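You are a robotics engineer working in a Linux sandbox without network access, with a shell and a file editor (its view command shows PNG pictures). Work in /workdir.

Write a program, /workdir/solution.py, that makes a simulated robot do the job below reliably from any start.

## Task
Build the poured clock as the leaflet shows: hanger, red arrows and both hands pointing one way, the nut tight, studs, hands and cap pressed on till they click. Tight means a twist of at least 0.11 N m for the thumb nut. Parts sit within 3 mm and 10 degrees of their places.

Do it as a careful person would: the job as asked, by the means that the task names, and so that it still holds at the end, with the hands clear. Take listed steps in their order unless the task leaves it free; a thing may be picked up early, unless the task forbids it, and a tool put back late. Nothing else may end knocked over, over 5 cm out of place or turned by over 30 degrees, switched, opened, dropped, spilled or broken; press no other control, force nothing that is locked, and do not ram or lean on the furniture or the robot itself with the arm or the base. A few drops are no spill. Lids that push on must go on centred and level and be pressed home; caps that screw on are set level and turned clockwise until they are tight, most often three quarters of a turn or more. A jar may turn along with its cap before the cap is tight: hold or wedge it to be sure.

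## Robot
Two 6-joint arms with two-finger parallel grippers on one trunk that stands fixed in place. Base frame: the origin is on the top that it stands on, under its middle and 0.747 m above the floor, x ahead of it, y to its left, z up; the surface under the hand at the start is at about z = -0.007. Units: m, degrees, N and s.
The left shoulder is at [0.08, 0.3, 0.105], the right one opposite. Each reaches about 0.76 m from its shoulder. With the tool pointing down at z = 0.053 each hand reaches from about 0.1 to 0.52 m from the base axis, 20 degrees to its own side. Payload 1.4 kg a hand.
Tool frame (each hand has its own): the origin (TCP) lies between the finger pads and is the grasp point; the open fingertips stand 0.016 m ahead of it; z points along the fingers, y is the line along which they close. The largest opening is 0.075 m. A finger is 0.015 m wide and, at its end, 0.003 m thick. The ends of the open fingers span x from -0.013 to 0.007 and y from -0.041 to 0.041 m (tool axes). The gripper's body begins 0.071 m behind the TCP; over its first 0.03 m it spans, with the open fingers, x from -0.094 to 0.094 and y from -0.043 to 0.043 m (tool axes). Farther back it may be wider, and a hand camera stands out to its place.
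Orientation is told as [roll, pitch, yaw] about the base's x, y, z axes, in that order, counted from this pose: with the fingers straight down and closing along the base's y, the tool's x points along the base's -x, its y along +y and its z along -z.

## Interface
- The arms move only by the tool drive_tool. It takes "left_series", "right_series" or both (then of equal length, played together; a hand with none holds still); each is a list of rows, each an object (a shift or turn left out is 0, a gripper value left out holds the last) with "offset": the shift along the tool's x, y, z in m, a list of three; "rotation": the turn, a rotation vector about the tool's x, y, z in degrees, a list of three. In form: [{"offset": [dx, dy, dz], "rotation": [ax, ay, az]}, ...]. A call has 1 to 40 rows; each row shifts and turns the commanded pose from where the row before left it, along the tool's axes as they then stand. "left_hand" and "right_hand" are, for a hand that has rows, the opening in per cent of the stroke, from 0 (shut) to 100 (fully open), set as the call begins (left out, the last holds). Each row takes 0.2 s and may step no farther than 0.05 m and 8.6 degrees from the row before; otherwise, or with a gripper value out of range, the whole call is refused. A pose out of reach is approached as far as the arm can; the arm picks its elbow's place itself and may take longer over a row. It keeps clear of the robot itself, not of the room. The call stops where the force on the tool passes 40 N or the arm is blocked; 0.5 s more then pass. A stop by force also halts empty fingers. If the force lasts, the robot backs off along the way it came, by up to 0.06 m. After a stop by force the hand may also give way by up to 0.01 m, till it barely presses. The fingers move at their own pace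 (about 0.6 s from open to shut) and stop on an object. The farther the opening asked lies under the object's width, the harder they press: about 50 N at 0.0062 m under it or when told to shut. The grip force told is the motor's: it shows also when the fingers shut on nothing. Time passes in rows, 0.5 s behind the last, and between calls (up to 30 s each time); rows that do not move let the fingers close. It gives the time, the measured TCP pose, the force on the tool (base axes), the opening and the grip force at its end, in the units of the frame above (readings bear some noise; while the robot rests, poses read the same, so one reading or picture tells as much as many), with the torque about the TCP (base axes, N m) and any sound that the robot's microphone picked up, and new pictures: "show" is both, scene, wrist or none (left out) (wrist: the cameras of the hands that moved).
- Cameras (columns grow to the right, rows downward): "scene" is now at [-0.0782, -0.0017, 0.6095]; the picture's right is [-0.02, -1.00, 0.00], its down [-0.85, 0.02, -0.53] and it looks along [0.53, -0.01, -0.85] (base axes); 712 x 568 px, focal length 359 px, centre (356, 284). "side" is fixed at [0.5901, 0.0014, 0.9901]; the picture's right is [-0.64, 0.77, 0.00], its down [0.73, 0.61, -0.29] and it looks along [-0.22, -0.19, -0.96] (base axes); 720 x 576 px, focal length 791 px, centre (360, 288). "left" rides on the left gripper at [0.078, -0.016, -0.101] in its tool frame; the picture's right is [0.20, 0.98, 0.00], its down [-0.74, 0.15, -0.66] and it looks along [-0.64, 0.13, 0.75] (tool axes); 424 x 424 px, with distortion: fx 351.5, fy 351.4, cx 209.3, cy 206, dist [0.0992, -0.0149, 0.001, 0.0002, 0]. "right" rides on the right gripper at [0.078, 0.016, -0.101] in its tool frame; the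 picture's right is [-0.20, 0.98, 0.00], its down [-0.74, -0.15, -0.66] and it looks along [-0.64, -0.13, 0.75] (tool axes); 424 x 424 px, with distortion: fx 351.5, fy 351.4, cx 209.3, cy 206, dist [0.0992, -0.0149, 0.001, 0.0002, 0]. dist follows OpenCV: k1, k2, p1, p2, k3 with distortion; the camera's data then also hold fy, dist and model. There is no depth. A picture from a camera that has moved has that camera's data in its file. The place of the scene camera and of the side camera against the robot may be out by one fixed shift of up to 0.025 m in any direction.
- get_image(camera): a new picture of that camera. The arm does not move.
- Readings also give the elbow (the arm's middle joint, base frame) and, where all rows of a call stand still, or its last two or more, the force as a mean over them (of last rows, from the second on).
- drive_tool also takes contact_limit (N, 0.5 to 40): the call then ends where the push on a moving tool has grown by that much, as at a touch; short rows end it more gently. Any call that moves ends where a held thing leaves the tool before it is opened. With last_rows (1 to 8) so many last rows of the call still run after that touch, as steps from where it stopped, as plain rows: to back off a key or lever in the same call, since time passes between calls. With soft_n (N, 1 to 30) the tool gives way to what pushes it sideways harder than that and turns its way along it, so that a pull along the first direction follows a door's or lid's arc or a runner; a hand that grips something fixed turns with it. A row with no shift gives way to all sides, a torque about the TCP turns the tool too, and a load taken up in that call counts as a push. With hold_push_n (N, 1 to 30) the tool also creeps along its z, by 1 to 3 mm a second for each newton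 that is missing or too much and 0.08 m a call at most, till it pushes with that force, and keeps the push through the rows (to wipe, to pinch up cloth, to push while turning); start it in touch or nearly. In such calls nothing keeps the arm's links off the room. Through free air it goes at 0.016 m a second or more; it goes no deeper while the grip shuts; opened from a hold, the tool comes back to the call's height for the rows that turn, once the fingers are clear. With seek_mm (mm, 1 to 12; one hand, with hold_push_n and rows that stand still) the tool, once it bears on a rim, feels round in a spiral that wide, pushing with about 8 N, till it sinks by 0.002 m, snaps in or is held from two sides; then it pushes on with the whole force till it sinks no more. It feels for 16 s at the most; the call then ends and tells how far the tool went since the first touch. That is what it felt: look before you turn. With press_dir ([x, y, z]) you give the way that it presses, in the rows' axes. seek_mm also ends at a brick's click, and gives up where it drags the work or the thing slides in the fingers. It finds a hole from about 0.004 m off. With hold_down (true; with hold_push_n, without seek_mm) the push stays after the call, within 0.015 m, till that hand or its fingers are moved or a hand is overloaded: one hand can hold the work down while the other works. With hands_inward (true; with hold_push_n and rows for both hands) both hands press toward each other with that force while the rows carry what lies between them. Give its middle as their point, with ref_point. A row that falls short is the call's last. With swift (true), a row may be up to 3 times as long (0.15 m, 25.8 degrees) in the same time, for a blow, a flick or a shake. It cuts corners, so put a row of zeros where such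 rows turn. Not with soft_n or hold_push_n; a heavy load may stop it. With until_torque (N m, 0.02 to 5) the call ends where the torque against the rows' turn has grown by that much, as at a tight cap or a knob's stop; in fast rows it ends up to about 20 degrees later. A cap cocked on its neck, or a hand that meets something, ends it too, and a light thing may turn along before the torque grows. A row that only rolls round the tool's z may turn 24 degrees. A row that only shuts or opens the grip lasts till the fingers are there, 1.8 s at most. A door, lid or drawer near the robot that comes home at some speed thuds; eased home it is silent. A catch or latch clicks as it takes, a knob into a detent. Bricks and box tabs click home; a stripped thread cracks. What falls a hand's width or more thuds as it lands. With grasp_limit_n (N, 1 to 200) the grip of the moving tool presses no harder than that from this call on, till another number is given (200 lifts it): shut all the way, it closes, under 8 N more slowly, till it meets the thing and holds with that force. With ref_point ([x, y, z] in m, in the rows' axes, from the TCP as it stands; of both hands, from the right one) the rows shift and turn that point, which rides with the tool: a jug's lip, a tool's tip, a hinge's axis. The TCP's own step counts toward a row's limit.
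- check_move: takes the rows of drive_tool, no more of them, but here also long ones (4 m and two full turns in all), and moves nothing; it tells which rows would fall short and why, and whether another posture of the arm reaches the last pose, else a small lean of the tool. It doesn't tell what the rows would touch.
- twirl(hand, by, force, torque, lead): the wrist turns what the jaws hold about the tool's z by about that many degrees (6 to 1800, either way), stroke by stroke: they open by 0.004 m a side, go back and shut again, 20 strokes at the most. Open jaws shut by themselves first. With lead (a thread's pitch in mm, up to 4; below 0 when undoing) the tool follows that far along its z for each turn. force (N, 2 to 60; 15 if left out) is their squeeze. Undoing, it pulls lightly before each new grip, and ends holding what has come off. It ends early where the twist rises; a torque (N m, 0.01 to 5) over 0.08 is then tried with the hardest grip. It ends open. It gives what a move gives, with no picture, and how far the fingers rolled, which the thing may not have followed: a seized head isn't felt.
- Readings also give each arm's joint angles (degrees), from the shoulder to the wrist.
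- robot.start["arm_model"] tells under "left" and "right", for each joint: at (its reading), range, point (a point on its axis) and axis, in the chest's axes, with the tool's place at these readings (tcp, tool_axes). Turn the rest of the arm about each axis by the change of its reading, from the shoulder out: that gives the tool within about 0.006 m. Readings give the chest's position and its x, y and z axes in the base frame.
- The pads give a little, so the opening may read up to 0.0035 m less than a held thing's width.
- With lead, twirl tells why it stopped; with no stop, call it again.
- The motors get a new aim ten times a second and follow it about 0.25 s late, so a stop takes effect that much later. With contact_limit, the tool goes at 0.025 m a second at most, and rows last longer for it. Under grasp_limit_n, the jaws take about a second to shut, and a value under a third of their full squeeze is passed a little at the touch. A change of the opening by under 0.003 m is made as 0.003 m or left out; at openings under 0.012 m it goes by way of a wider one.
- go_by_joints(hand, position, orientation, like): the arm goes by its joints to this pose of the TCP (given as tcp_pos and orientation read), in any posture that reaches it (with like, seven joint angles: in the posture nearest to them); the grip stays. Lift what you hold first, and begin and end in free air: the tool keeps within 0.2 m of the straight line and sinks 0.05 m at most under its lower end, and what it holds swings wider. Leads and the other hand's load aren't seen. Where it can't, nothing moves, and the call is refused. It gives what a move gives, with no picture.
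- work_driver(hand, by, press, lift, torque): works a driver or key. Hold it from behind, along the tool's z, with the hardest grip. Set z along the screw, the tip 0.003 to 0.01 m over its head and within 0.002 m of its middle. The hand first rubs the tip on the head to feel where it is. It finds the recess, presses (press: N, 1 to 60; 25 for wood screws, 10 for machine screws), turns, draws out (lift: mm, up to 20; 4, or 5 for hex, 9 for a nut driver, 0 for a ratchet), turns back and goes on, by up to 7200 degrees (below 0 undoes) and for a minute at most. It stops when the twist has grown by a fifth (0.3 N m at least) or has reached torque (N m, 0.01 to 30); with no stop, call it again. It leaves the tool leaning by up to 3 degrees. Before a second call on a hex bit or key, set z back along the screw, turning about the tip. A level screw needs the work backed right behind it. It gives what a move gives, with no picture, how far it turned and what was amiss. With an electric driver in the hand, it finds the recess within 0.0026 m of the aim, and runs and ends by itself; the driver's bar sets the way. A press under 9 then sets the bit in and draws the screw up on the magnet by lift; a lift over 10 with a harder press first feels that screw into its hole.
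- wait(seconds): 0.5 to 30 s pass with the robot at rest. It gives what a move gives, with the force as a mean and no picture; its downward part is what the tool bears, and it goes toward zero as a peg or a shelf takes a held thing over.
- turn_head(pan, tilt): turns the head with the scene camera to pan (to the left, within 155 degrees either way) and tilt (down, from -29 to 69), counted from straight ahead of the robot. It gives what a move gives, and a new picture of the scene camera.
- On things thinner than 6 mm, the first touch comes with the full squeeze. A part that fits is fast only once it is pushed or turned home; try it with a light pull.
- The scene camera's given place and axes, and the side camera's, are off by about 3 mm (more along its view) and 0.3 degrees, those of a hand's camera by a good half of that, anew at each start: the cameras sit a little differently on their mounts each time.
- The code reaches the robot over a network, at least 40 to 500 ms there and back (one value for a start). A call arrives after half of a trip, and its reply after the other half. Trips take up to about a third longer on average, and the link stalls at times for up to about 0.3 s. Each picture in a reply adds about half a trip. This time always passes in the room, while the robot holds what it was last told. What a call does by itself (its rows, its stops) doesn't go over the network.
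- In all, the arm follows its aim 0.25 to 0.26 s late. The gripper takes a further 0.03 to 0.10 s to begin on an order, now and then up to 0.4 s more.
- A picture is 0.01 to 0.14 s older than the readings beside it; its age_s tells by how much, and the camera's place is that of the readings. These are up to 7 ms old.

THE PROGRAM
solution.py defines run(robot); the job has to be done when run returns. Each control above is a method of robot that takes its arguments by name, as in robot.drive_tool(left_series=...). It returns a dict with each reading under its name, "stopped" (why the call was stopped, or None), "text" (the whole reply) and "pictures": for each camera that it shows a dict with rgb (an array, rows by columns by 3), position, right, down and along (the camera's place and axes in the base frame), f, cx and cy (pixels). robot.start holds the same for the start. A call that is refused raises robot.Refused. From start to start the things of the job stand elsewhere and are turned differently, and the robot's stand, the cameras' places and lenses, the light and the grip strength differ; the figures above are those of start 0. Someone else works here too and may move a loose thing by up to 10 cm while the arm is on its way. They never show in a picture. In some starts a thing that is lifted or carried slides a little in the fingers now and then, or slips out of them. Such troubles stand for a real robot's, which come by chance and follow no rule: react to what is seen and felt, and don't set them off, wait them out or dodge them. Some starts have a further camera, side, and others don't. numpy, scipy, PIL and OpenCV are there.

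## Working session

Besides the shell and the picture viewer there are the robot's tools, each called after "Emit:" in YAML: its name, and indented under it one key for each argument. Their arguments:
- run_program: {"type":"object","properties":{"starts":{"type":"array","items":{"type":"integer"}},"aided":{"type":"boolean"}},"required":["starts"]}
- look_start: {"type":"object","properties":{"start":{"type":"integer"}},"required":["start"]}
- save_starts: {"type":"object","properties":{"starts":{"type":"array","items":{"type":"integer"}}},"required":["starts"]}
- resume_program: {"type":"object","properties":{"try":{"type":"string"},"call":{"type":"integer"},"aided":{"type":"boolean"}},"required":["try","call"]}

Start 0 reads:
time: 0.0
left_tcp_pos: [0.3011, 0.2975, 0.1478]
left_orientation: [-0.1, 1.5, 0.0]
left_ft_force: [-0.6, 0.2, -0.4]
left_wrist_torque: [0.01, 0.04, -0.01]
left_opening: 0.075
left_grasp_force: 0.1
left_joint angles: [0.5, 4.3, 0.0, 95.2, 82.0, 89.9, 0.5]
left_elbow: [0.1001, 0.3, 0.3679]
right_tcp_pos: [0.3963, -0.2966, 0.1212]
right_orientation: [0.3, 1.6, 0.0]
right_ft_force: [-0.5, 0.3, -0.3]
right_wrist_torque: [0.01, -0.01, 0.02]
right_opening: 0.075
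right_grasp_force: 0.1
right_joint angles: [0.4, 25.9, 0.0, 73.8, 81.9, 89.7, 0.4]
right_elbow: [0.1952, -0.2988, 0.3421]
chest position: [0.0, 0.0001, 0.105]
chest axes: [[1.0, 0.0, 0.0], [0.0, 1.0, 0.0], [0.0, 0.0, 1.0]]
head pan, tilt: [-1.2, 58.2]
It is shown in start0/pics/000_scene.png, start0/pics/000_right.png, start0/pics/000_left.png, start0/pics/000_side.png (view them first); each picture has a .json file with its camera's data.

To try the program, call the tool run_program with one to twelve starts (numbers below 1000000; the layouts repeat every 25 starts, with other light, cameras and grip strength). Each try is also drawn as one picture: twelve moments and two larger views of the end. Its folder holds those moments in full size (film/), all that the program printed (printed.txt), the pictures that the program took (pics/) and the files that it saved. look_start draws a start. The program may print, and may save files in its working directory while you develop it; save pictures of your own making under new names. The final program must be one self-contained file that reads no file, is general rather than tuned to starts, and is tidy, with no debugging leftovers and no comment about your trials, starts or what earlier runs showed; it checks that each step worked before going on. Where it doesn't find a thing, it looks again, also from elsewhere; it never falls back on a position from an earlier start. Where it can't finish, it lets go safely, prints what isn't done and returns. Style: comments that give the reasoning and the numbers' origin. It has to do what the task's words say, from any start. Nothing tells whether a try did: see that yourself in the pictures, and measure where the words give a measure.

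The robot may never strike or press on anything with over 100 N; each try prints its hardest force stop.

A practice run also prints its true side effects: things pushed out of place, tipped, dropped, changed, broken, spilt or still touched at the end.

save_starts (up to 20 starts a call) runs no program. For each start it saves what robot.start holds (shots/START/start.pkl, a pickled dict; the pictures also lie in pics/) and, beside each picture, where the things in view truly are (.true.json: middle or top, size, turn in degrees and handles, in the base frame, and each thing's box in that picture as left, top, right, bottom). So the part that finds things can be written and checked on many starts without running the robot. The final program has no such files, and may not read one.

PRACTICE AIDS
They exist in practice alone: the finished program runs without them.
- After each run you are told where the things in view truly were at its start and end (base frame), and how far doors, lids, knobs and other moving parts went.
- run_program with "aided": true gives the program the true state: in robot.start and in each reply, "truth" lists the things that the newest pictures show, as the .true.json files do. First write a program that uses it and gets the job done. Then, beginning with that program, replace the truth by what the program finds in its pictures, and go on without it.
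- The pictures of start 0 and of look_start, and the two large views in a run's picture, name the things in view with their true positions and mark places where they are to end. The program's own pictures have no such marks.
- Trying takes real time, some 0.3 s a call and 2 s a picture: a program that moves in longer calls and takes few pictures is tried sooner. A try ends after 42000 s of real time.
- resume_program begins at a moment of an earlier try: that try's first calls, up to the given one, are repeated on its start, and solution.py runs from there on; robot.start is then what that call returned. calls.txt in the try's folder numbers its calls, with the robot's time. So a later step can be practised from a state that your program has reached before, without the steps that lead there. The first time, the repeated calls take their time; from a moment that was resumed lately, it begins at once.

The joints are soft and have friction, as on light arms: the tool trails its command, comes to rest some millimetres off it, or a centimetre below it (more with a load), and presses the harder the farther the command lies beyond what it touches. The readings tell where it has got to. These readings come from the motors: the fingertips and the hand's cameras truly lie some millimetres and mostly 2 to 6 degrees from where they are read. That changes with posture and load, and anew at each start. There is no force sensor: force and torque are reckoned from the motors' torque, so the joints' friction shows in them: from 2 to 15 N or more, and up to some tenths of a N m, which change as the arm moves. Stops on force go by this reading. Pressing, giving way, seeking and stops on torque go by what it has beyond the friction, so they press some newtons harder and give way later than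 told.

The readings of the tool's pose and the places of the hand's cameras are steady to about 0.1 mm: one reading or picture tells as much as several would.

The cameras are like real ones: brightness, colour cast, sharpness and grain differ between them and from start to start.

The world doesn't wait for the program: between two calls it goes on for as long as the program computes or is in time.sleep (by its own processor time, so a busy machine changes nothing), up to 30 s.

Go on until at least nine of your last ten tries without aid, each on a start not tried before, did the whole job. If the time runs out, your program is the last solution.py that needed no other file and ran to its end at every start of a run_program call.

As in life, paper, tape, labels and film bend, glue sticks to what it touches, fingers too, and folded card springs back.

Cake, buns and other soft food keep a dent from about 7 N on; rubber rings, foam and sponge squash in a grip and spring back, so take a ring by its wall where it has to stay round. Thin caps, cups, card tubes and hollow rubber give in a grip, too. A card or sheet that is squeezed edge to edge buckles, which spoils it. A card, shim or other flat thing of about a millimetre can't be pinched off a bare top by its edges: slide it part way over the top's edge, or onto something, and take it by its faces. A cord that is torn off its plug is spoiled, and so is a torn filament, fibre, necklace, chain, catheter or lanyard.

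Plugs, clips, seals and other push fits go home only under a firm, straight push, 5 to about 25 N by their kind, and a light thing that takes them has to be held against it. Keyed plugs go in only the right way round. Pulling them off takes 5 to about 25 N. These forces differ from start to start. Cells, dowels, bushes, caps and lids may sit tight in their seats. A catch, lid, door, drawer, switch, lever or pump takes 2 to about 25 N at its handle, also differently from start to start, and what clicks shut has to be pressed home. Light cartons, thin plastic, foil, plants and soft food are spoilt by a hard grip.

```bash
cd /workdir; ls -laR . | head -50; cat start0/pics/*.json; nproc; free -g
```

```text
.:
total 16
drwxr-xr-x  4 agent agent 4096 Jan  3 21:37 .
drwxr-xr-x 22 root  root  4096 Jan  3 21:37 ..
drwxr-xr-x  2 agent agent 4096 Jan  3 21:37 pics
drwxr-xr-x  3 agent agent 4096 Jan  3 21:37 start0

./pics:
total 8
drwxr-xr-x 2 agent agent 4096 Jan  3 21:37 .
drwxr-xr-x 4 agent agent 4096 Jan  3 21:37 ..

./start0:
total 12
drwxr-xr-x 3 agent agent 4096 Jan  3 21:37 .
drwxr-xr-x 4 agent agent 4096 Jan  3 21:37 ..
drwxr-xr-x 2 agent agent 4096 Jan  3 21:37 pics

./start0/pics:
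total 1572
drwxr-xr-x 2 agent agent   4096 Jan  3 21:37 .
drwxr-xr-x 3 agent agent   4096 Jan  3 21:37 ..
-rw-r--r-- 1 agent agent    273 Jan  1  1970 000_left.json
-rw-r--r-- 1 agent agent 219218 Jan  1  1970 000_left.png
-rw-r--r-- 1 agent agent    277 Jan  1  1970 000_right.json
-rw-r--r-- 1 agent agent 209886 Jan  1  1970 000_right.png
-rw-r--r-- 1 agent agent    201 Jan  1  1970 000_scene.json
-rw-r--r-- 1 agent agent 639156 Jan  1  1970 000_scene.png
-rw-r--r-- 1 agent agent    197 Jan  1  1970 000_side.json
-rw-r--r-- 1 agent agent 505518 Jan  1  1970 000_side.png
{"position": [0.2275, 0.2822, 0.2498], "right": [-0.2024, 0.9793, 0.0052], "down": [0.7566, 0.153, 0.6356], "along": [0.6217, 0.1326, -0.772], "f": 351.5, "cx": 209.3, "cy": 206.0, "fy": 351.4, "dist": [0.0992, -0.0149, 0.001, 0.0002, 0], "model": "radial", "age_s": 0.044}{"position": [0.3224, -0.2802, 0.2244], "right": [0.2045, 0.9788, -0.0006], "down": [0.7571, -0.1578, 0.634], "along": [0.6205, -0.1302, -0.7734], "f": 351.5, "cx": 209.3, "cy": 206.0, "fy": 351.4, "dist": [0.0992, -0.0149, 0.001, 0.0002, 0], "model": "radial", "age_s": 0.029}{"position": [-0.0782, -0.0017, 0.6095], "right": [-0.0211, -0.9998, 0.0], "down": [-0.8495, 0.0179, -0.5273], "along": [0.5271, -0.0111, -0.8497], "f": 359.3, "cx": 356.0, "cy": 284.0, "age_s": 0.042}{"position": [0.5901, 0.0014, 0.9901], "right": [-0.6418, 0.7668, 0.0], "down": [0.734, 0.6144, -0.2894], "along": [-0.2219, -0.1857, -0.9572], "f": 791.3, "cx": 360.0, "cy": 288.0, "age_s": 0.053}2
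               total        used        free      shared  buff/cache   available
Mem:               3           0           3           0           0           3
Swap:              0           0           0
```

View /workdir/start0/pics/000_scene.png

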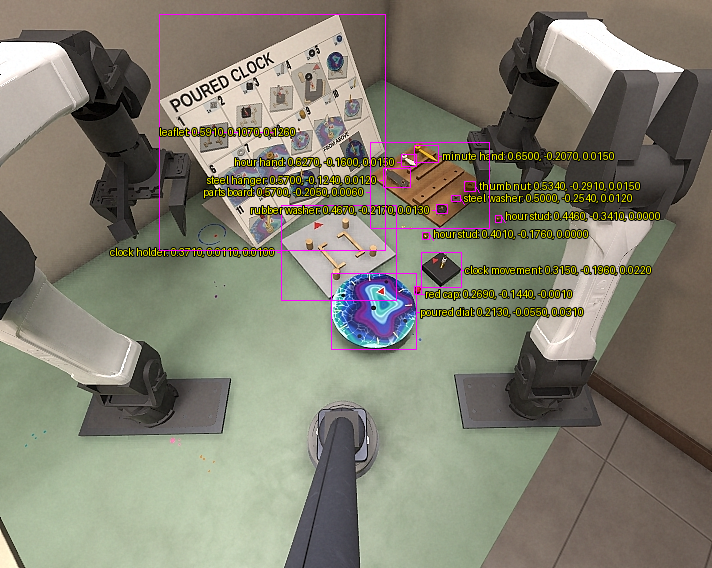

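View /workdir/start0/pics/000_right.png

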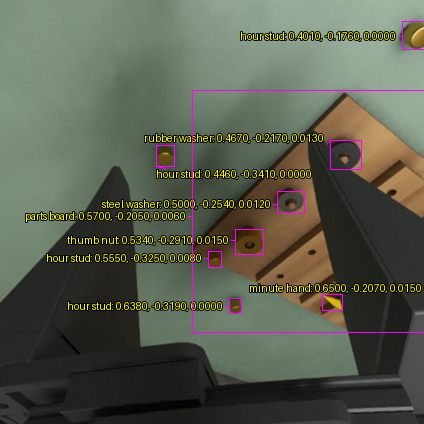

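View /workdir/start0/pics/000_left.png

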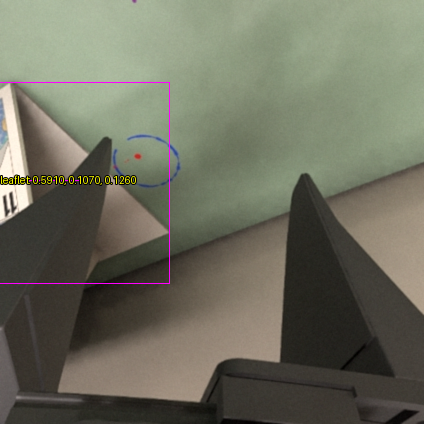

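View /workdir/start0/pics/000_side.png

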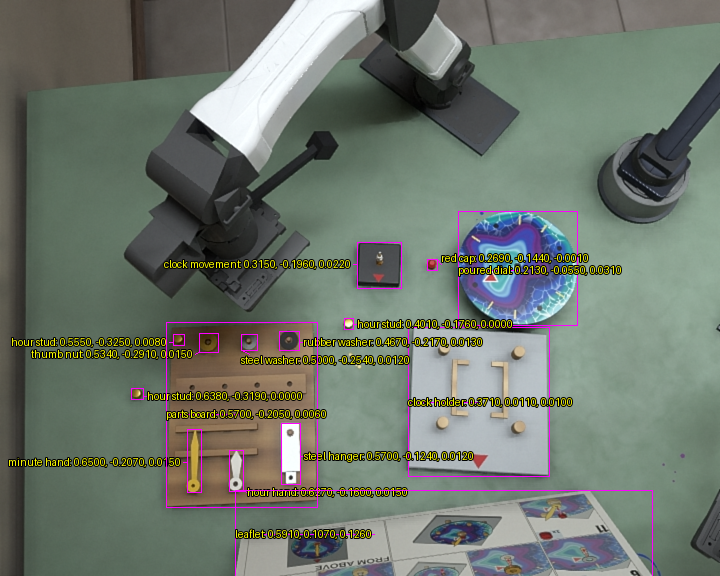

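Emit:
save_starts:
  starts: [0,1,2,3,4,5,6,7,8,9,10,11,12,13,14,15,16,17,18,19]

```text
shots/0: start.pkl, pics/000_scene.true.json, pics/000_right.true.json, pics/000_left.true.json, pics/000_side.true.json
shots/1: start.pkl, pics/000_scene.true.json, pics/000_right.true.json, pics/000_left.true.json, pics/000_side.true.json
shots/2: start.pkl, pics/000_scene.true.json, pics/000_right.true.json, pics/000_left.true.json, pics/000_side.true.json
shots/3: start.pkl, pics/000_scene.true.json, pics/000_right.true.json, pics/000_left.true.json, pics/000_side.true.json
shots/4: start.pkl, pics/000_scene.true.json, pics/000_right.true.json, pics/000_left.true.json, pics/000_side.true.json
shots/5: start.pkl, pics/000_scene.true.json, pics/000_right.true.json, pics/000_left.true.json, pics/000_side.true.json
shots/6: start.pkl, pics/000_scene.true.json, pics/000_right.true.json, pics/000_left.true.json, pics/000_side.true.json
shots/7: start.pkl, pics/000_scene.true.json, pics/000_right.true.json, pics/000_left.true.json, pics/000_side.true.json
shots/8: start.pkl, pics/000_scene.true.json, pics/000_right.true.json, pics/000_left.true.json, pics/000_side.true.json
shots/9: start.pkl, pics/000_scene.true.json, pics/000_right.true.json, pics/000_left.true.json, pics/000_side.true.json
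shots/10: start.pkl, pics/000_scene.true.json, pics/000_right.true.json, pics/000_left.true.json, pics/000_side.true.json
shots/11: start.pkl, pics/000_scene.true.json, pics/000_right.true.json, pics/000_left.true.json, pics/000_side.true.json
shots/12: start.pkl, pics/000_scene.true.json, pics/000_right.true.json, pics/000_left.true.json, pics/000_side.true.json
shots/13: start.pkl, pics/000_scene.true.json, pics/000_right.true.json, pics/000_left.true.json, pics/000_side.true.json
shots/14: start.pkl, pics/000_scene.true.json, pics/000_right.true.json, pics/000_left.true.json, pics/000_side.true.json
shots/15: start.pkl, pics/000_scene.true.json, pics/000_right.true.json, pics/000_left.true.json, pics/000_side.true.json
shots/16: start.pkl, pics/000_scene.true.json, pics/000_right.true.json, pics/000_left.true.json, pics/000_side.true.json
shots/17: start.pkl, pics/000_scene.true.json, pics/000_right.true.json, pics/000_left.true.json, pics/000_side.true.json
shots/18: start.pkl, pics/000_scene.true.json, pics/000_right.true.json, pics/000_left.true.json, pics/000_side.true.json
shots/19: start.pkl, pics/000_scene.true.json, pics/000_right.true.json, pics/000_left.true.json, pics/000_side.true.json
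```

Emit:
save_starts:
  starts: [20,21,22,23,24,25,26,27,28,29,30,31,32,33,34,35,36,37,38,39]

```text
shots/20: start.pkl, pics/000_scene.true.json, pics/000_right.true.json, pics/000_left.true.json, pics/000_side.true.json
shots/21: start.pkl, pics/000_scene.true.json, pics/000_right.true.json, pics/000_left.true.json, pics/000_side.true.json
shots/22: start.pkl, pics/000_scene.true.json, pics/000_right.true.json, pics/000_left.true.json, pics/000_side.true.json
shots/23: start.pkl, pics/000_scene.true.json, pics/000_right.true.json, pics/000_left.true.json, pics/000_side.true.json
shots/24: start.pkl, pics/000_scene.true.json, pics/000_right.true.json, pics/000_left.true.json, pics/000_side.true.json
shots/25: start.pkl, pics/000_scene.true.json, pics/000_right.true.json, pics/000_left.true.json, pics/000_side.true.json
shots/26: start.pkl, pics/000_scene.true.json, pics/000_right.true.json, pics/000_left.true.json, pics/000_side.true.json
shots/27: start.pkl, pics/000_scene.true.json, pics/000_right.true.json, pics/000_left.true.json, pics/000_side.true.json
shots/28: start.pkl, pics/000_scene.true.json, pics/000_right.true.json, pics/000_left.true.json, pics/000_side.true.json
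shots/29: start.pkl, pics/000_scene.true.json, pics/000_right.true.json, pics/000_left.true.json, pics/000_side.true.json
shots/30: start.pkl, pics/000_scene.true.json, pics/000_right.true.json, pics/000_left.true.json, pics/000_side.true.json
shots/31: start.pkl, pics/000_scene.true.json, pics/000_right.true.json, pics/000_left.true.json, pics/000_side.true.json
shots/32: start.pkl, pics/000_scene.true.json, pics/000_right.true.json, pics/000_left.true.json, pics/000_side.true.json
shots/33: start.pkl, pics/000_scene.true.json, pics/000_right.true.json, pics/000_left.true.json, pics/000_side.true.json
shots/34: start.pkl, pics/000_scene.true.json, pics/000_right.true.json, pics/000_left.true.json, pics/000_side.true.json
shots/35: start.pkl, pics/000_scene.true.json, pics/000_right.true.json, pics/000_left.true.json, pics/000_side.true.json
shots/36: start.pkl, pics/000_scene.true.json, pics/000_right.true.json, pics/000_left.true.json, pics/000_side.true.json
shots/37: start.pkl, pics/000_scene.true.json, pics/000_right.true.json, pics/000_left.true.json, pics/000_side.true.json
shots/38: start.pkl, pics/000_scene.true.json, pics/000_right.true.json, pics/000_left.true.json, pics/000_side.true.json
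shots/39: start.pkl, pics/000_scene.true.json, pics/000_right.true.json, pics/000_left.true.json, pics/000_side.true.json
```

```bash
cd /workdir; ls -R shots/0; cat shots/0/pics/000_side.true.json; echo; python3 -c "
import pickle
s=pickle.load(open('shots/0/start.pkl','rb'))
for k,v in s.items():
    if k!='pictures': print(k,v)
for k,v in s['pictures'].items(): print(k,{a:(b if a!='rgb' else b.shape) for a,b in v.items()})
"; python3 -c "import cv2,scipy,numpy,sys;print(cv2.__version__,scipy.__version__,numpy.__version__,sys.version)"; pip list 2>/dev/null; which gcc g++ cc
```

```text
shots/0:
pics
start.pkl

shots/0/pics:
000_left.json
000_left.png
000_left.true.json
000_right.json
000_right.png
000_right.true.json
000_scene.json
000_scene.png
000_scene.true.json
000_side.json
000_side.png
000_side.true.json
{"time_s": 0.0, "things": [{"name": "clock holder", "centre": [0.371, 0.011, 0.01], "size": [0.17, 0.175, 0.033], "yaw": -53.0, "tilt": 0, "foot_top_z": [-0.007, 0.026], "box": [408, 327, 549, 476]}, {"name": "clock movement", "centre": [0.315, -0.196, 0.022], "size": [0.056, 0.056, 0.057], "yaw": -53.0, "tilt": 0, "foot_top_z": [-0.007, 0.05], "box": [357, 242, 401, 288]}, {"name": "steel hanger", "centre": [0.57, -0.124, 0.012], "size": [0.022, 0.072, 0.001], "yaw": -48.0, "tilt": 0, "foot_top_z": [0.011, 0.013], "box": [281, 423, 300, 484]}, {"name": "rubber washer", "centre": [0.467, -0.217, 0.013], "size": [0.024, 0.024, 0.003], "yaw": -138.0, "tilt": 0, "foot_top_z": [0.011, 0.014], "box": [279, 331, 299, 350]}, {"name": "poured dial", "centre": [0.213, -0.055, 0.031], "size": [0.15, 0.15, 0.005], "yaw": -116.0, "tilt": 0, "foot_top_z": [0.028, 0.033], "box": [458, 211, 577, 325]}, {"name": "steel washer", "centre": [0.5, -0.254, 0.012], "size": [0.02, 0.02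, 0.002], "yaw": -138.0, "tilt": 0, "foot_top_z": [0.011, 0.013], "box": [241, 334, 257, 350]}, {"name": "thumb nut", "centre": [0.534, -0.291, 0.015], "size": [0.023, 0.023, 0.008], "yaw": -138.0, "tilt": 0, "foot_top_z": [0.011, 0.019], "box": [199, 333, 218, 352]}, {"name": "hour stud", "centre": [0.638, -0.319, 0.0], "size": [0.012, 0.012, 0.014], "yaw": 139.0, "tilt": 0, "foot_top_z": [-0.007, 0.007], "box": [131, 388, 143, 399]}, {"name": "hour stud", "centre": [0.446, -0.341, 0.0], "size": [0.012, 0.012, 0.014], "yaw": 168.0, "tilt": 0, "foot_top_z": [-0.007, 0.007]}, {"name": "hour stud", "centre": [0.555, -0.325, 0.008], "size": [0.012, 0.012, 0.014], "yaw": 13.0, "tilt": 0, "foot_top_z": [0.001, 0.015], "box": [173, 334, 184, 345]}, {"name": "hour stud", "centre": [0.401, -0.176, 0.0], "size": [0.012, 0.012, 0.014], "yaw": 38.0, "tilt": 0, "foot_top_z": [-0.007, 0.007], "box": [344, 318, 353, 329]}, {"name": "hour hand", "centre": [0.627, -0.16, 0.015], "size": [0.015, 0.048, 0.006], "yaw": 132.0, "tilt": 0, "foot_top_z": [0.011, 0.018], "box": [229, 450, 243, 491]}, {"name": "minute hand", "centre": [0.65, -0.207, 0.015], "size": [0.015, 0.076, 0.006], "yaw": 132.0, "tilt": 0, "foot_top_z": [0.011, 0.018], "box": [187, 429, 201, 492]}, {"name": "red cap", "centre": [0.269, -0.144, -0.001], "size": [0.012, 0.012, 0.012], "yaw": -133.0, "tilt": 0, "foot_top_z": [-0.007, 0.005], "box": [427, 259, 437, 270]}, {"name": "parts board", "centre": [0.57, -0.205, 0.006], "size": [0.18, 0.22, 0.025], "yaw": -48.0, "tilt": 0, "foot_top_z": [-0.007, 0.018], "box": [166, 322, 317, 507]}, {"name": "leaflet", "centre": [0.591, 0.107, 0.126], "size": [0.42, 0.193, 0.265], "yaw": -43.0, "tilt": 0, "foot_top_z": [-0.007, 0.259], "box": [235, 490, 652, 576]}]}
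stopped None
text time: 0.0
left_tcp_pos: [0.3011, 0.2975, 0.1478]
left_orientation: [-0.1, 1.5, 0.0]
left_ft_force: [-0.6, 0.2, -0.4]
left_wrist_torque: [0.01, 0.04, -0.01]
left_opening: 0.075
left_grasp_force: 0.1
left_joint angles: [0.5, 4.3, 0.0, 95.2, 82.0, 89.9, 0.5]
left_elbow: [0.1001, 0.3, 0.3679]
right_tcp_pos: [0.3963, -0.2966, 0.1212]
right_orientation: [0.3, 1.6, 0.0]
right_ft_force: [-0.5, 0.3, -0.3]
right_wrist_torque: [0.01, -0.01, 0.02]
right_opening: 0.075
right_grasp_force: 0.1
right_joint angles: [0.4, 25.9, 0.0, 73.8, 81.9, 89.7, 0.4]
right_elbow: [0.1952, -0.2988, 0.3421]
chest position: [0.0, 0.0001, 0.105]
chest axes: [[1.0, 0.0, 0.0], [0.0, 1.0, 0.0], [0.0, 0.0, 1.0]]
head pan, tilt: [-1.2, 58.2]
time 0.0
left_tcp_pos [0.3011, 0.2975, 0.1478]
left_orientation [-0.1, 1.5, 0.0]
left_ft_force [-0.6, 0.2, -0.4]
left_wrist_torque [0.01, 0.04, -0.01]
left_opening 0.075
left_grasp_force 0.1
left_joint angles [0.5, 4.3, 0.0, 95.2, 82.0, 89.9, 0.5]
left_elbow [0.1001, 0.3, 0.3679]
right_tcp_pos [0.3963, -0.2966, 0.1212]
right_orientation [0.3, 1.6, 0.0]
right_ft_force [-0.5, 0.3, -0.3]
right_wrist_torque [0.01, -0.01, 0.02]
right_opening 0.075
right_grasp_force 0.1
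right_joint angles [0.4, 25.9, 0.0, 73.8, 81.9, 89.7, 0.4]
right_elbow [0.1952, -0.2988, 0.3421]
chest position [0.0, 0.0001, 0.105]
chest axes [[1.0, 0.0, 0.0], [0.0, 1.0, 0.0], [0.0, 0.0, 1.0]]
head pan, tilt [-1.2, 58.2]
arm_model {'left': {'at': [0.46, 4.34, 0.0, 95.2, 81.99, 89.92, 0.49], 'range': [[-148.0, 173.0], [-88.0, 118.0], [0.0, 0.0], [2.0, 175.0], [-88.0, 88.0], [2.0, 178.0], [-118.0, 118.0]], 'point': [[0.06, 0.3, -0.0409], [0.08, 0.2998, 0.0], [0.08, 0.2998, 0.0], [0.1, 0.2997, 0.2633], [0.3515, 0.2976, 0.2819], [0.389, 0.2974, 0.2069], [0.3486, 0.2976, 0.1726]], 'axis': [[0.0, 0.0, -1.0], [0.008, 1.0, 0.0], [0.0, 0.0, 0.0], [0.008, 1.0, 0.0], [0.008, 1.0, 0.0], [0.9996, -0.008, -0.0265], [0.0265, 0.0012, 0.9996]], 'slides': [False, False, False, False, False, False, False], 'tcp': [0.3011, 0.2975, 0.0428], 'tool_axes': [[-0.9997, -0.0005, 0.0265], [-0.0005, 1.0, -0.0011], [-0.0265, -0.0012, -0.9996]]}, 'right': {'at': [0.4, 25.94, 0.0, 73.78, 81.9, 89.72, 0.42], 'range': [[-148.0, 173.0], [-88.0, 118.0], [0.0, 0.0], [2.0, 175.0], [-88.0, 88.0], [2.0, 178.0], [-118.0, 118.0]], 'point': [[0.06, -0.3, -0.0409], [0.08, -0.2998, 0.0], [0.08, -0.2998, 0.0], [0.1955, -0.299, 0.2374], [0.4471, -0.2972, 0.2552], [0.4845, -0.297, 0.1801], [0.444, -0.2971, 0.146]], 'axis': [[0.0, 0.0, 1.0], [-0.0071, 1.0, 0.0], [0.0, 0.0, 0.0], [-0.0071, 1.0, 0.0], [-0.0071, 1.0, 0.0], [-0.9996, -0.0071, 0.0282], [-0.0282, 0.0047, -0.9996]], 'slides': [False, False, False, False, False, False, False], 'tcp': [0.3963, -0.2965, 0.0163], 'tool_axes': [[-0.9996, 0.0003, 0.0282], [0.0005, 1.0, 0.0047], [-0.0282, 0.0047, -0.9996]]}}
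scene {'position': array([-0.0782, -0.0017,  0.6095]), 'right': array([-0.0211, -0.9998,  0.    ]), 'down': array([-0.8495,  0.0179, -0.5273]), 'along': array([ 0.5271, -0.0111, -0.8497]), 'f': 359.3, 'cx': 356.0, 'cy': 284.0, 'age_s': 0.042, 'rgb': (568, 712, 3)}
right {'position': array([ 0.3224, -0.2802,  0.2244]), 'right': array([ 2.045e-01,  9.788e-01, -6.000e-04]), 'down': array([ 0.7571, -0.1578,  0.634 ]), 'along': array([ 0.6205, -0.1302, -0.7734]), 'f': 351.5, 'cx': 209.3, 'cy': 206.0, 'fy': 351.4, 'dist': array([ 0.0992, -0.0149,  0.001 ,  0.0002,  0.    ]), 'model': 'radial', 'age_s': 0.029, 'rgb': (424, 424, 3)}
left {'position': array([0.2275, 0.2822, 0.2498]), 'right': array([-0.2024,  0.9793,  0.0052]), 'down': array([0.7566, 0.153 , 0.6356]), 'along': array([ 0.6217,  0.1326, -0.772 ]), 'f': 351.5, 'cx': 209.3, 'cy': 206.0, 'fy': 351.4, 'dist': array([ 0.0992, -0.0149,  0.001 ,  0.0002,  0.    ]), 'model': 'radial', 'age_s': 0.044, 'rgb': (424, 424, 3)}
side {'position': array([0.5901, 0.0014, 0.9901]), 'right': array([-0.6418,  0.7668,  0.    ]), 'down': array([ 0.734 ,  0.6144, -0.2894]), 'along': array([-0.2219, -0.1857, -0.9572]), 'f': 791.3, 'cx': 360.0, 'cy': 288.0, 'age_s': 0.053, 'rgb': (576, 720, 3)}
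4.12.0 1.16.1 2.3.5 3.13.15 (main, Aug  5 2026, 12:25:43) [GCC 15.3.0]which: no gcc in (/usr/local/sbin:/usr/local/bin:/usr/sbin:/usr/bin:/sbin:/bin)
which: no g++ in (/usr/local/sbin:/usr/local/bin:/usr/sbin:/usr/bin:/sbin:/bin)
which: no cc in (/usr/local/sbin:/usr/local/bin:/usr/sbin:/usr/bin:/sbin:/bin)
```

```bash
cd /workdir; mkdir -p dev v; cat > dev/mont.py <<'EOF'
import cv2,numpy as np,sys
def mont(ims,cols,out,scale=1.0,labels=None):
    ims=[cv2.resize(i,None,fx=scale,fy=scale,interpolation=cv2.INTER_AREA if scale<1 else cv2.INTER_CUBIC) for i in ims]
    h=max(i.shape[0] for i in ims);w=max(i.shape[1] for i in ims)
    rows=(len(ims)+cols-1)//cols
    M=np.zeros((rows*h,cols*w,3),np.uint8)
    for k,i in enumerate(ims):
        if i.ndim==2: i=cv2.cvtColor(i,cv2.COLOR_GRAY2BGR)
        i=i.copy()
        if labels: cv2.putText(i,str(labels[k]),(4,16),0,0.55,(0,255,255),1,cv2.LINE_AA)
        M[(k//cols)*h:(k//cols)*h+i.shape[0],(k%cols)*w:(k%cols)*w+i.shape[1]]=i
    cv2.imwrite(out,M)
EOF
python3 -c "
import sys;sys.path.insert(0,'dev')
from mont import *
for a in range(0,25,9):
    r=list(range(a,min(a+9,27)))
    mont([cv2.imread(f'shots/{i}/pics/000_scene.png') for i in r],3,f'v/scenes{a}.png',0.9,r)
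im=cv2.imread('shots/0/pics/000_scene.png')
cv2.imwrite('v/leaf0.png',cv2.resize(im[10:260,150:400],None,fx=5,fy=5,interpolation=cv2.INTER_CUBIC))
"
```

```text
(no output)
```

View /workdir/v/scenes0.png

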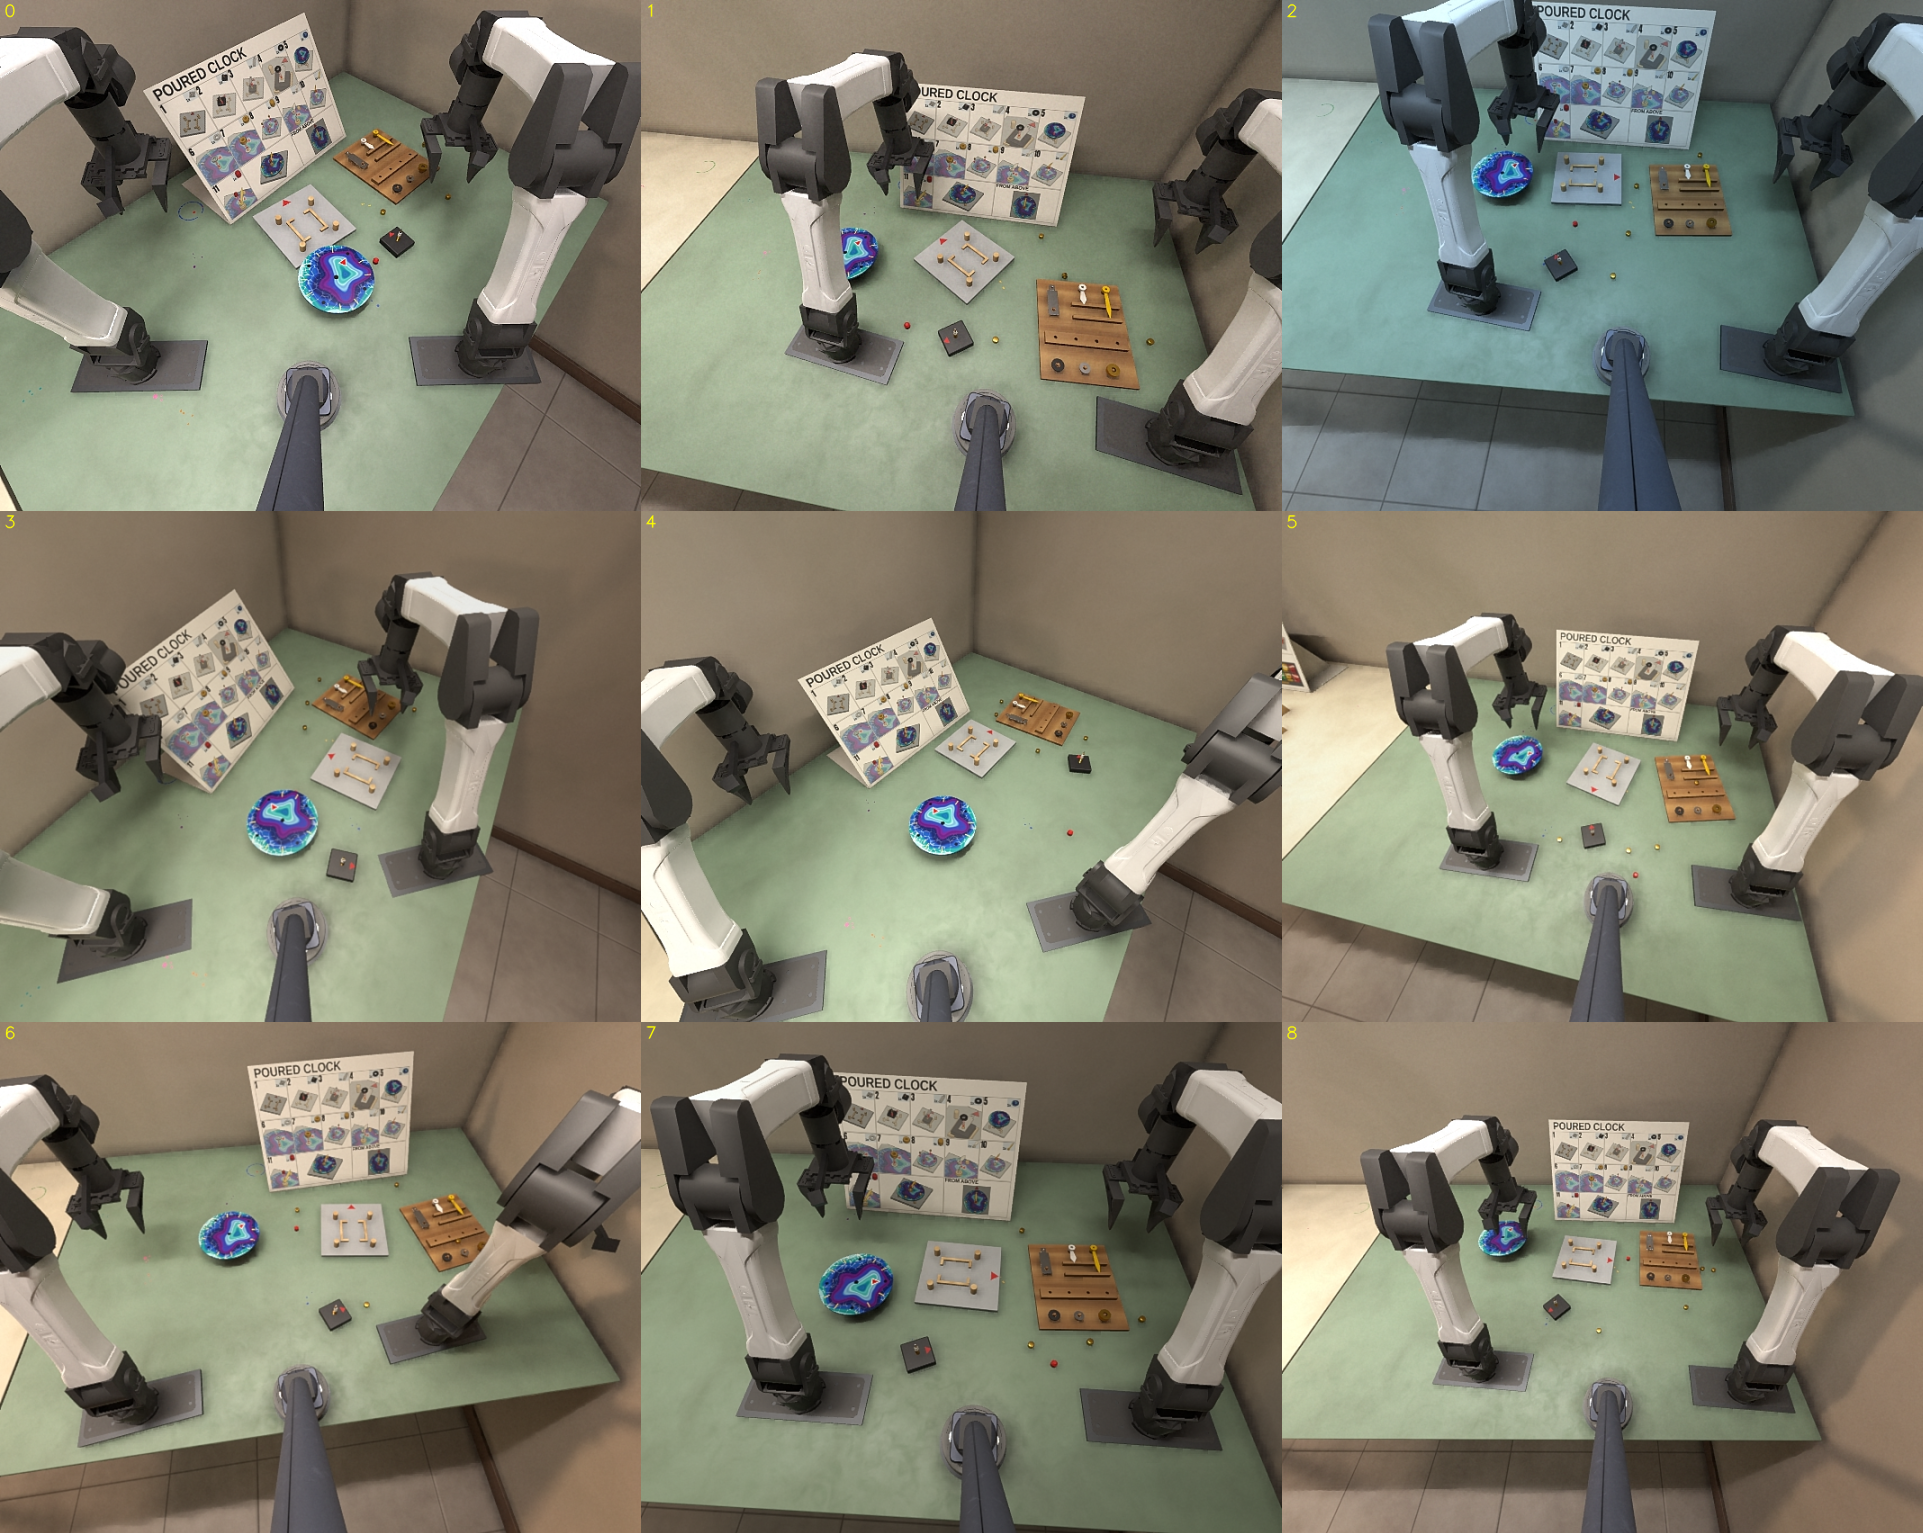

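View /workdir/v/leaf0.png

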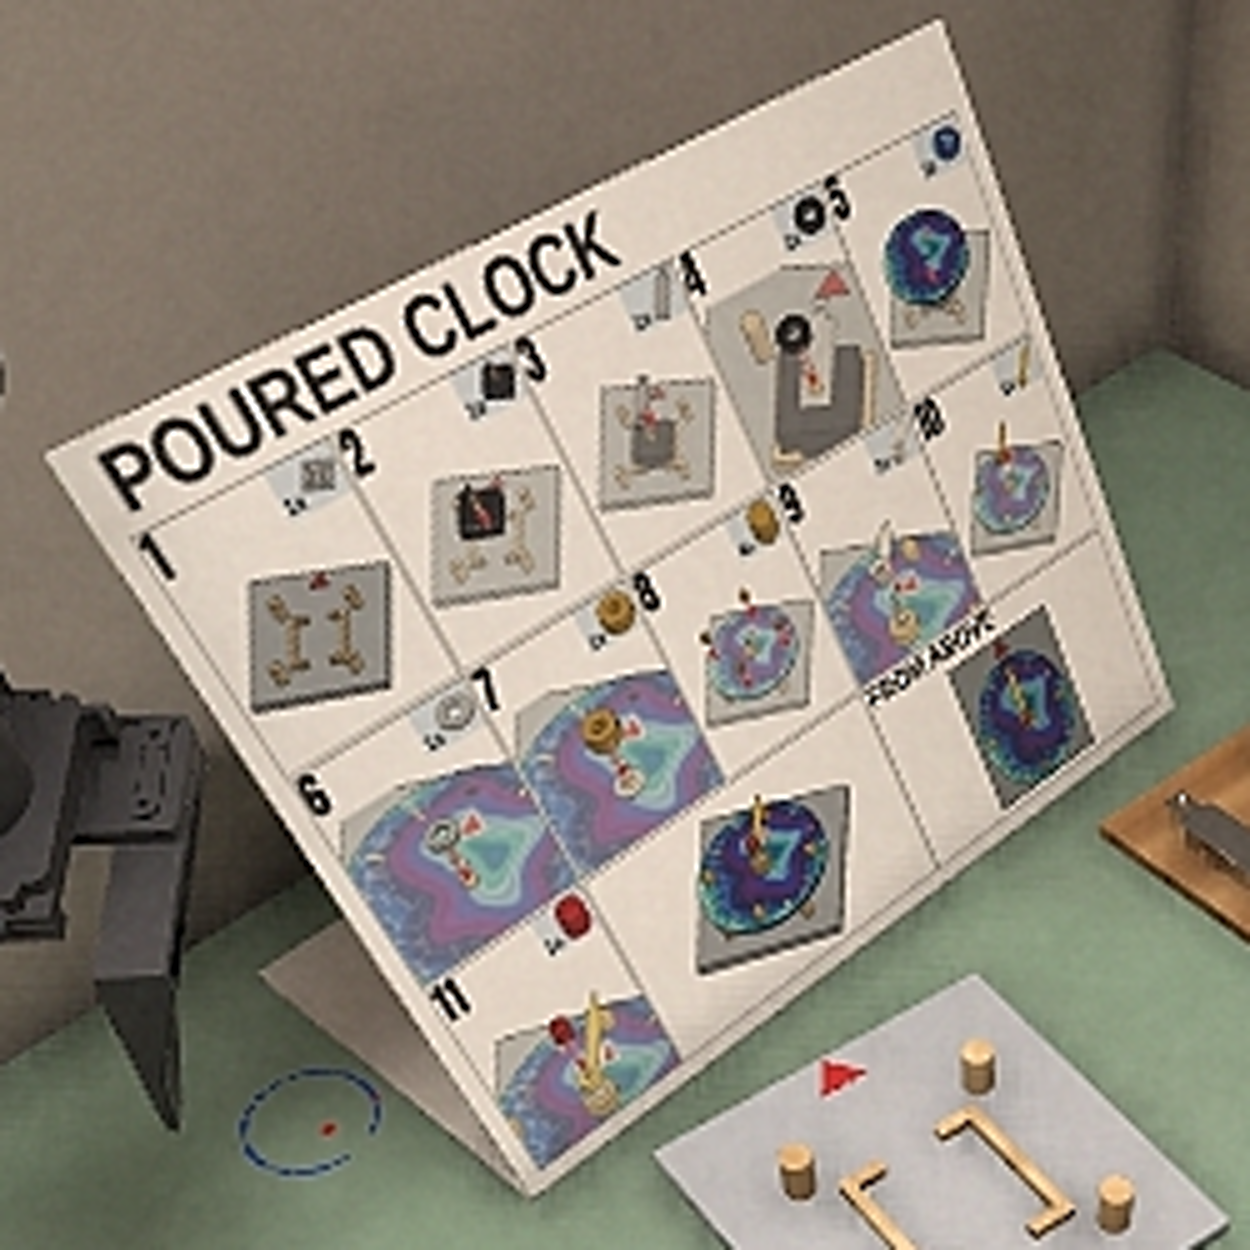

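```bash
cd /workdir; cat > dev/truth.py <<'EOF'
import json,glob,pickle,numpy as np
def things(s):
    out=[]
    for f in sorted(glob.glob(f'/workdir/shots/{s}/pics/*.true.json')):
        for t in json.load(open(f))['things']:
            if not any(o['name']==t['name'] and o['centre']==t['centre'] for o in out): out.append(t)
    return out
def start(s): return pickle.load(open(f'/workdir/shots/{s}/start.pkl','rb'))
EOF
python3 -c "
import sys;sys.path.insert(0,'dev')
from truth import *
for s in range(28):
    T=things(s); st=start(s)
    f=lambda n:' '.join('(%d,%d,%d|%d)'%(t['centre'][0]*1e3,t['centre'][1]*1e3,t['foot_top_z'][0]*1e3,t['yaw']) if n not in('hour stud','red cap') else '(%d,%d,%d%s)'%(t['centre'][0]*1e3,t['centre'][1]*1e3,t['foot_top_z'][0]*1e3,'T' if t['tilt'] else '') for t in T if t['name']==n)
    print(s,'side' in st['pictures'],'H',f('clock holder'),'M',f('clock movement'),'D',f('poured dial'),'B',f('parts board'),'L',f('leaflet'),'C',f('red cap'),'S',f('hour stud'))
print(set(t['name'] for s in range(40) for t in things(s)))
print(set((t['name'],tuple(t['size'])) for s in range(40) for t in things(s)))
"
```

```text
0 True H (371,11,-7|-53) M (315,-196,-7|-53) D (213,-55,28|-116) B (570,-205,-7|-48) L (591,107,-7|-43) C (269,-144,-7) S (638,-319,-7) (446,-341,-7) (555,-325,1) (401,-176,-7)
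1 True H (330,126,-6|-28) M (136,90,-6|42) D (252,389,29|-116) B (227,-156,-6|-80) L (568,141,-6|-84) C (135,195,-6) S (448,-43,-6) (345,-110,-7T) (153,12,-6) (233,-287,-6)
2 True H (427,157,-7|-171) M (168,162,-7|-47) D (372,362,28|-127) B (413,-103,-7|-79) L  C (282,157,-7) S (164,44,-7) (278,28,-7) (563,-126,-7) (423,29,-7)
3 True H (320,-210,0|-42) M (96,-110,0|154) D (206,-7,35|-69) B (544,-286,0|-52) L (553,95,0|-38) C  S (580,-136,0) (484,-109,0) (677,-195,0) (481,-435,0)
4 True H (547,-199,-4|-141) M (417,-461,-4|-109) D (293,-57,31|-72) B  L (661,3,-4|-52) C (226,-342,-4) S (738,-337,-4) (490,-368,-4) (675,-299,-4) (509,-529,-4)
5 True H (343,50,-8|71) M (141,56,-8|-71) D (355,321,27|-172) B (328,-208,-8|-80) L  C (61,-57,-8) S (333,-221,-3T) (119,138,-8) (114,-37,-8) (132,-107,-8)
6 True H (374,-222,-9|-104) M (147,-108,-9|-165) D (411,94,26|-151) B (311,-469,-9|-86) L  C (415,-76,-9) S (476,-92,-9) (501,-398,-9) (153,-184,-9) (262,-468,-1)
7 True H (336,43,-4|177) M (144,110,-4|-157) D (278,254,31|-174) B (328,-208,-4|-87) L (612,135,-4|-92) C (144,-146,-4) S (177,-104,-4) (191,-219,-4) (474,-99,-4) (248,-332,-4)
8 True H (405,92,-5|176) M (230,154,-5|48) D (446,360,30|-112) B (429,-166,-5|-91) L (677,15,-5|-88) C (416,-39,-5) S (388,-297,-5) (255,-199,-5) (391,-264,-5) (170,34,-5)
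9 True H (396,152,-6|-81) M (357,-9,-6|31) D (178,102,29|-10) B (653,129,-6|5) L (418,397,-6|9) C (602,-40,-6) S (767,88,-6) (780,20,-6) (546,159,-6) (739,-33,-6)
10 True H (389,50,-2|110) M (268,360,-2|-34) D (429,308,33|-166) B (370,-209,-2|-92) L (643,110,-2|-93) C  S (232,1,-2) (197,-217,-2) (171,-117,-2)
11 True H (383,171,-6|-8) M (212,190,-6|83) D (346,355,29|-152) B (396,-125,-6|-94) L (650,22,-6|-87) C (261,0,-6) S (482,-260,-6) (252,-191,-6) (233,76,-6) (210,32,-6)
12 True H (392,10,-6|80) M (306,207,-6|134) D (478,298,29|-124) B (329,-229,-6|-87) L  C (179,87,-6) S (351,-196,-1T) (243,-317,2) (490,-165,-6) (159,-157,-6)
13 True H (319,38,-10|77) M (104,10,-10|-120) D (410,252,25|-163) B (332,-198,-10|-93) L  C (293,203,-10) S (501,-193,-10) (194,61,-10) (503,-223,-10) (268,-269,-2)
14 True H (269,113,-7|23) M (102,70,-7|118) D (262,315,28|-170) B (289,-180,-7|-94) L  C (421,49,-7) S (125,-248,-7) (106,-61,-7) (456,-123,-7) (466,-31,-7)
15 True H (455,-176,-1|-131) M (313,-241,-1|-136) D (260,18,34|-64) B (622,-347,-1|-38) L (641,-28,-1|-39) C (187,-229,-1) S (752,-440,-1) (625,-486,7) (738,-355,-1)
16 True H (387,133,-8|-84) M (242,81,-8|8) D (344,349,27|-140) B (473,-185,-8|-82) L (656,161,-8|-89) C (312,-3,-8) S (526,6,-8) (243,-6,-8) (164,89,-8) (277,-20,-8)
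17 True H (499,112,-2|-77) M (527,-50,-2|76) D (240,70,33|-37) B  L (461,382,-2|4) C  S (829,169,6) (592,264,-2) (641,65,-2)
18 True H (444,102,-10|10) M (164,283,-10|-80) D (391,348,25|-146) B (383,-174,-10|-106) L  C (313,91,-10) S (188,141,-10) (174,21,-10) (335,43,-10) (281,45,-10)
19 True H (317,87,-3|91) M (119,63,-3|37) D (280,299,32|-110) B (322,-193,-3|-80) L  C (119,356,-3) S (318,-171,5) (165,-20,-3) (173,-119,-3) (480,-233,-3)
20 True H (496,-216,-1|-40) M (148,-194,-1|162) D (300,-35,34|-72) B  L (578,24,-1|-43) C (293,-258,-1) S (660,-251,-1) (361,-185,-1) (731,-499,-1) (647,-299,-1)
21 True H (257,145,-1|117) M (182,-139,-1|59) D (361,333,34|-172) B (366,-170,-1|-90) L (629,7,-1|-89) C (298,7,-1) S (236,-202,-1) (498,-173,-1) (373,-270,-1) (409,29,-1)
22 True H (422,-221,-5|-53) M (252,-262,-5|32) D (209,-79,30|-71) B (482,-499,-5|-28) L  C (249,-145,-5) S (322,-347,-5) (571,-541,-5) (638,-579,-5) (360,-484,-5T)
23 True H (204,92,-5|126) M (215,-202,-5|-38) D (408,194,30|-153) B (335,-354,-5|-92) L (627,-86,-5|-92) C (302,-209,-5) S (168,-283,-5) (462,-376,-5)
24 True H (330,68,-5|-89) M (178,40,-5|-99) D (354,282,30|-139) B (241,-175,-5|-97) L (600,53,-5|-88) C (209,260,-5) S (474,-120,-5) (445,-15,-5) (89,36,-5)
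25 True H (360,98,-9|-98) M (175,-9,-9|-98) D (202,164,26|-161) B (349,-195,-9|-93) L  C (179,60,-9) S (316,-324,-9) (165,-204,-9) (253,-270,-1) (250,-55,-9)
26 True H (330,126,-9|-28) M (136,90,-9|42) D (252,389,26|-116) B (227,-156,-9|-80) L (568,141,-9|-84) C (135,195,-9) S (448,-43,-9) (345,-110,-10T) (153,12,-9) (233,-287,-9)
27 True H (427,157,-9|-171) M (168,162,-9|-47) D (372,362,26|-127) B (413,-103,-9|-79) L  C (282,157,-9) S (164,44,-9) (278,28,-9) (563,-126,-9) (423,29,-9)
{'rubber washer', 'clock holder', 'minute hand', 'steel washer', 'thumb nut', 'parts board', 'red cap', 'leaflet', 'clock movement', 'wooden puck', 'poured dial', 'steel hanger', 'hour hand', 'hour stud'}
{('hour hand', (0.015, 0.048, 0.006)), ('wooden puck', (0.076, 0.076, 0.035)), ('minute hand', (0.015, 0.076, 0.006)), ('hour stud', (0.012, 0.012, 0.014)), ('steel washer', (0.02, 0.02, 0.002)), ('rubber washer', (0.024, 0.024, 0.003)), ('parts board', (0.18, 0.22, 0.025)), ('leaflet', (0.42, 0.193, 0.265)), ('clock movement', (0.056, 0.056, 0.057)), ('steel hanger', (0.022, 0.072, 0.001)), ('red cap', (0.012, 0.012, 0.012)), ('clock holder', (0.17, 0.175, 0.033)), ('thumb nut', (0.023, 0.023, 0.008)), ('poured dial', (0.15, 0.15, 0.005))}
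```

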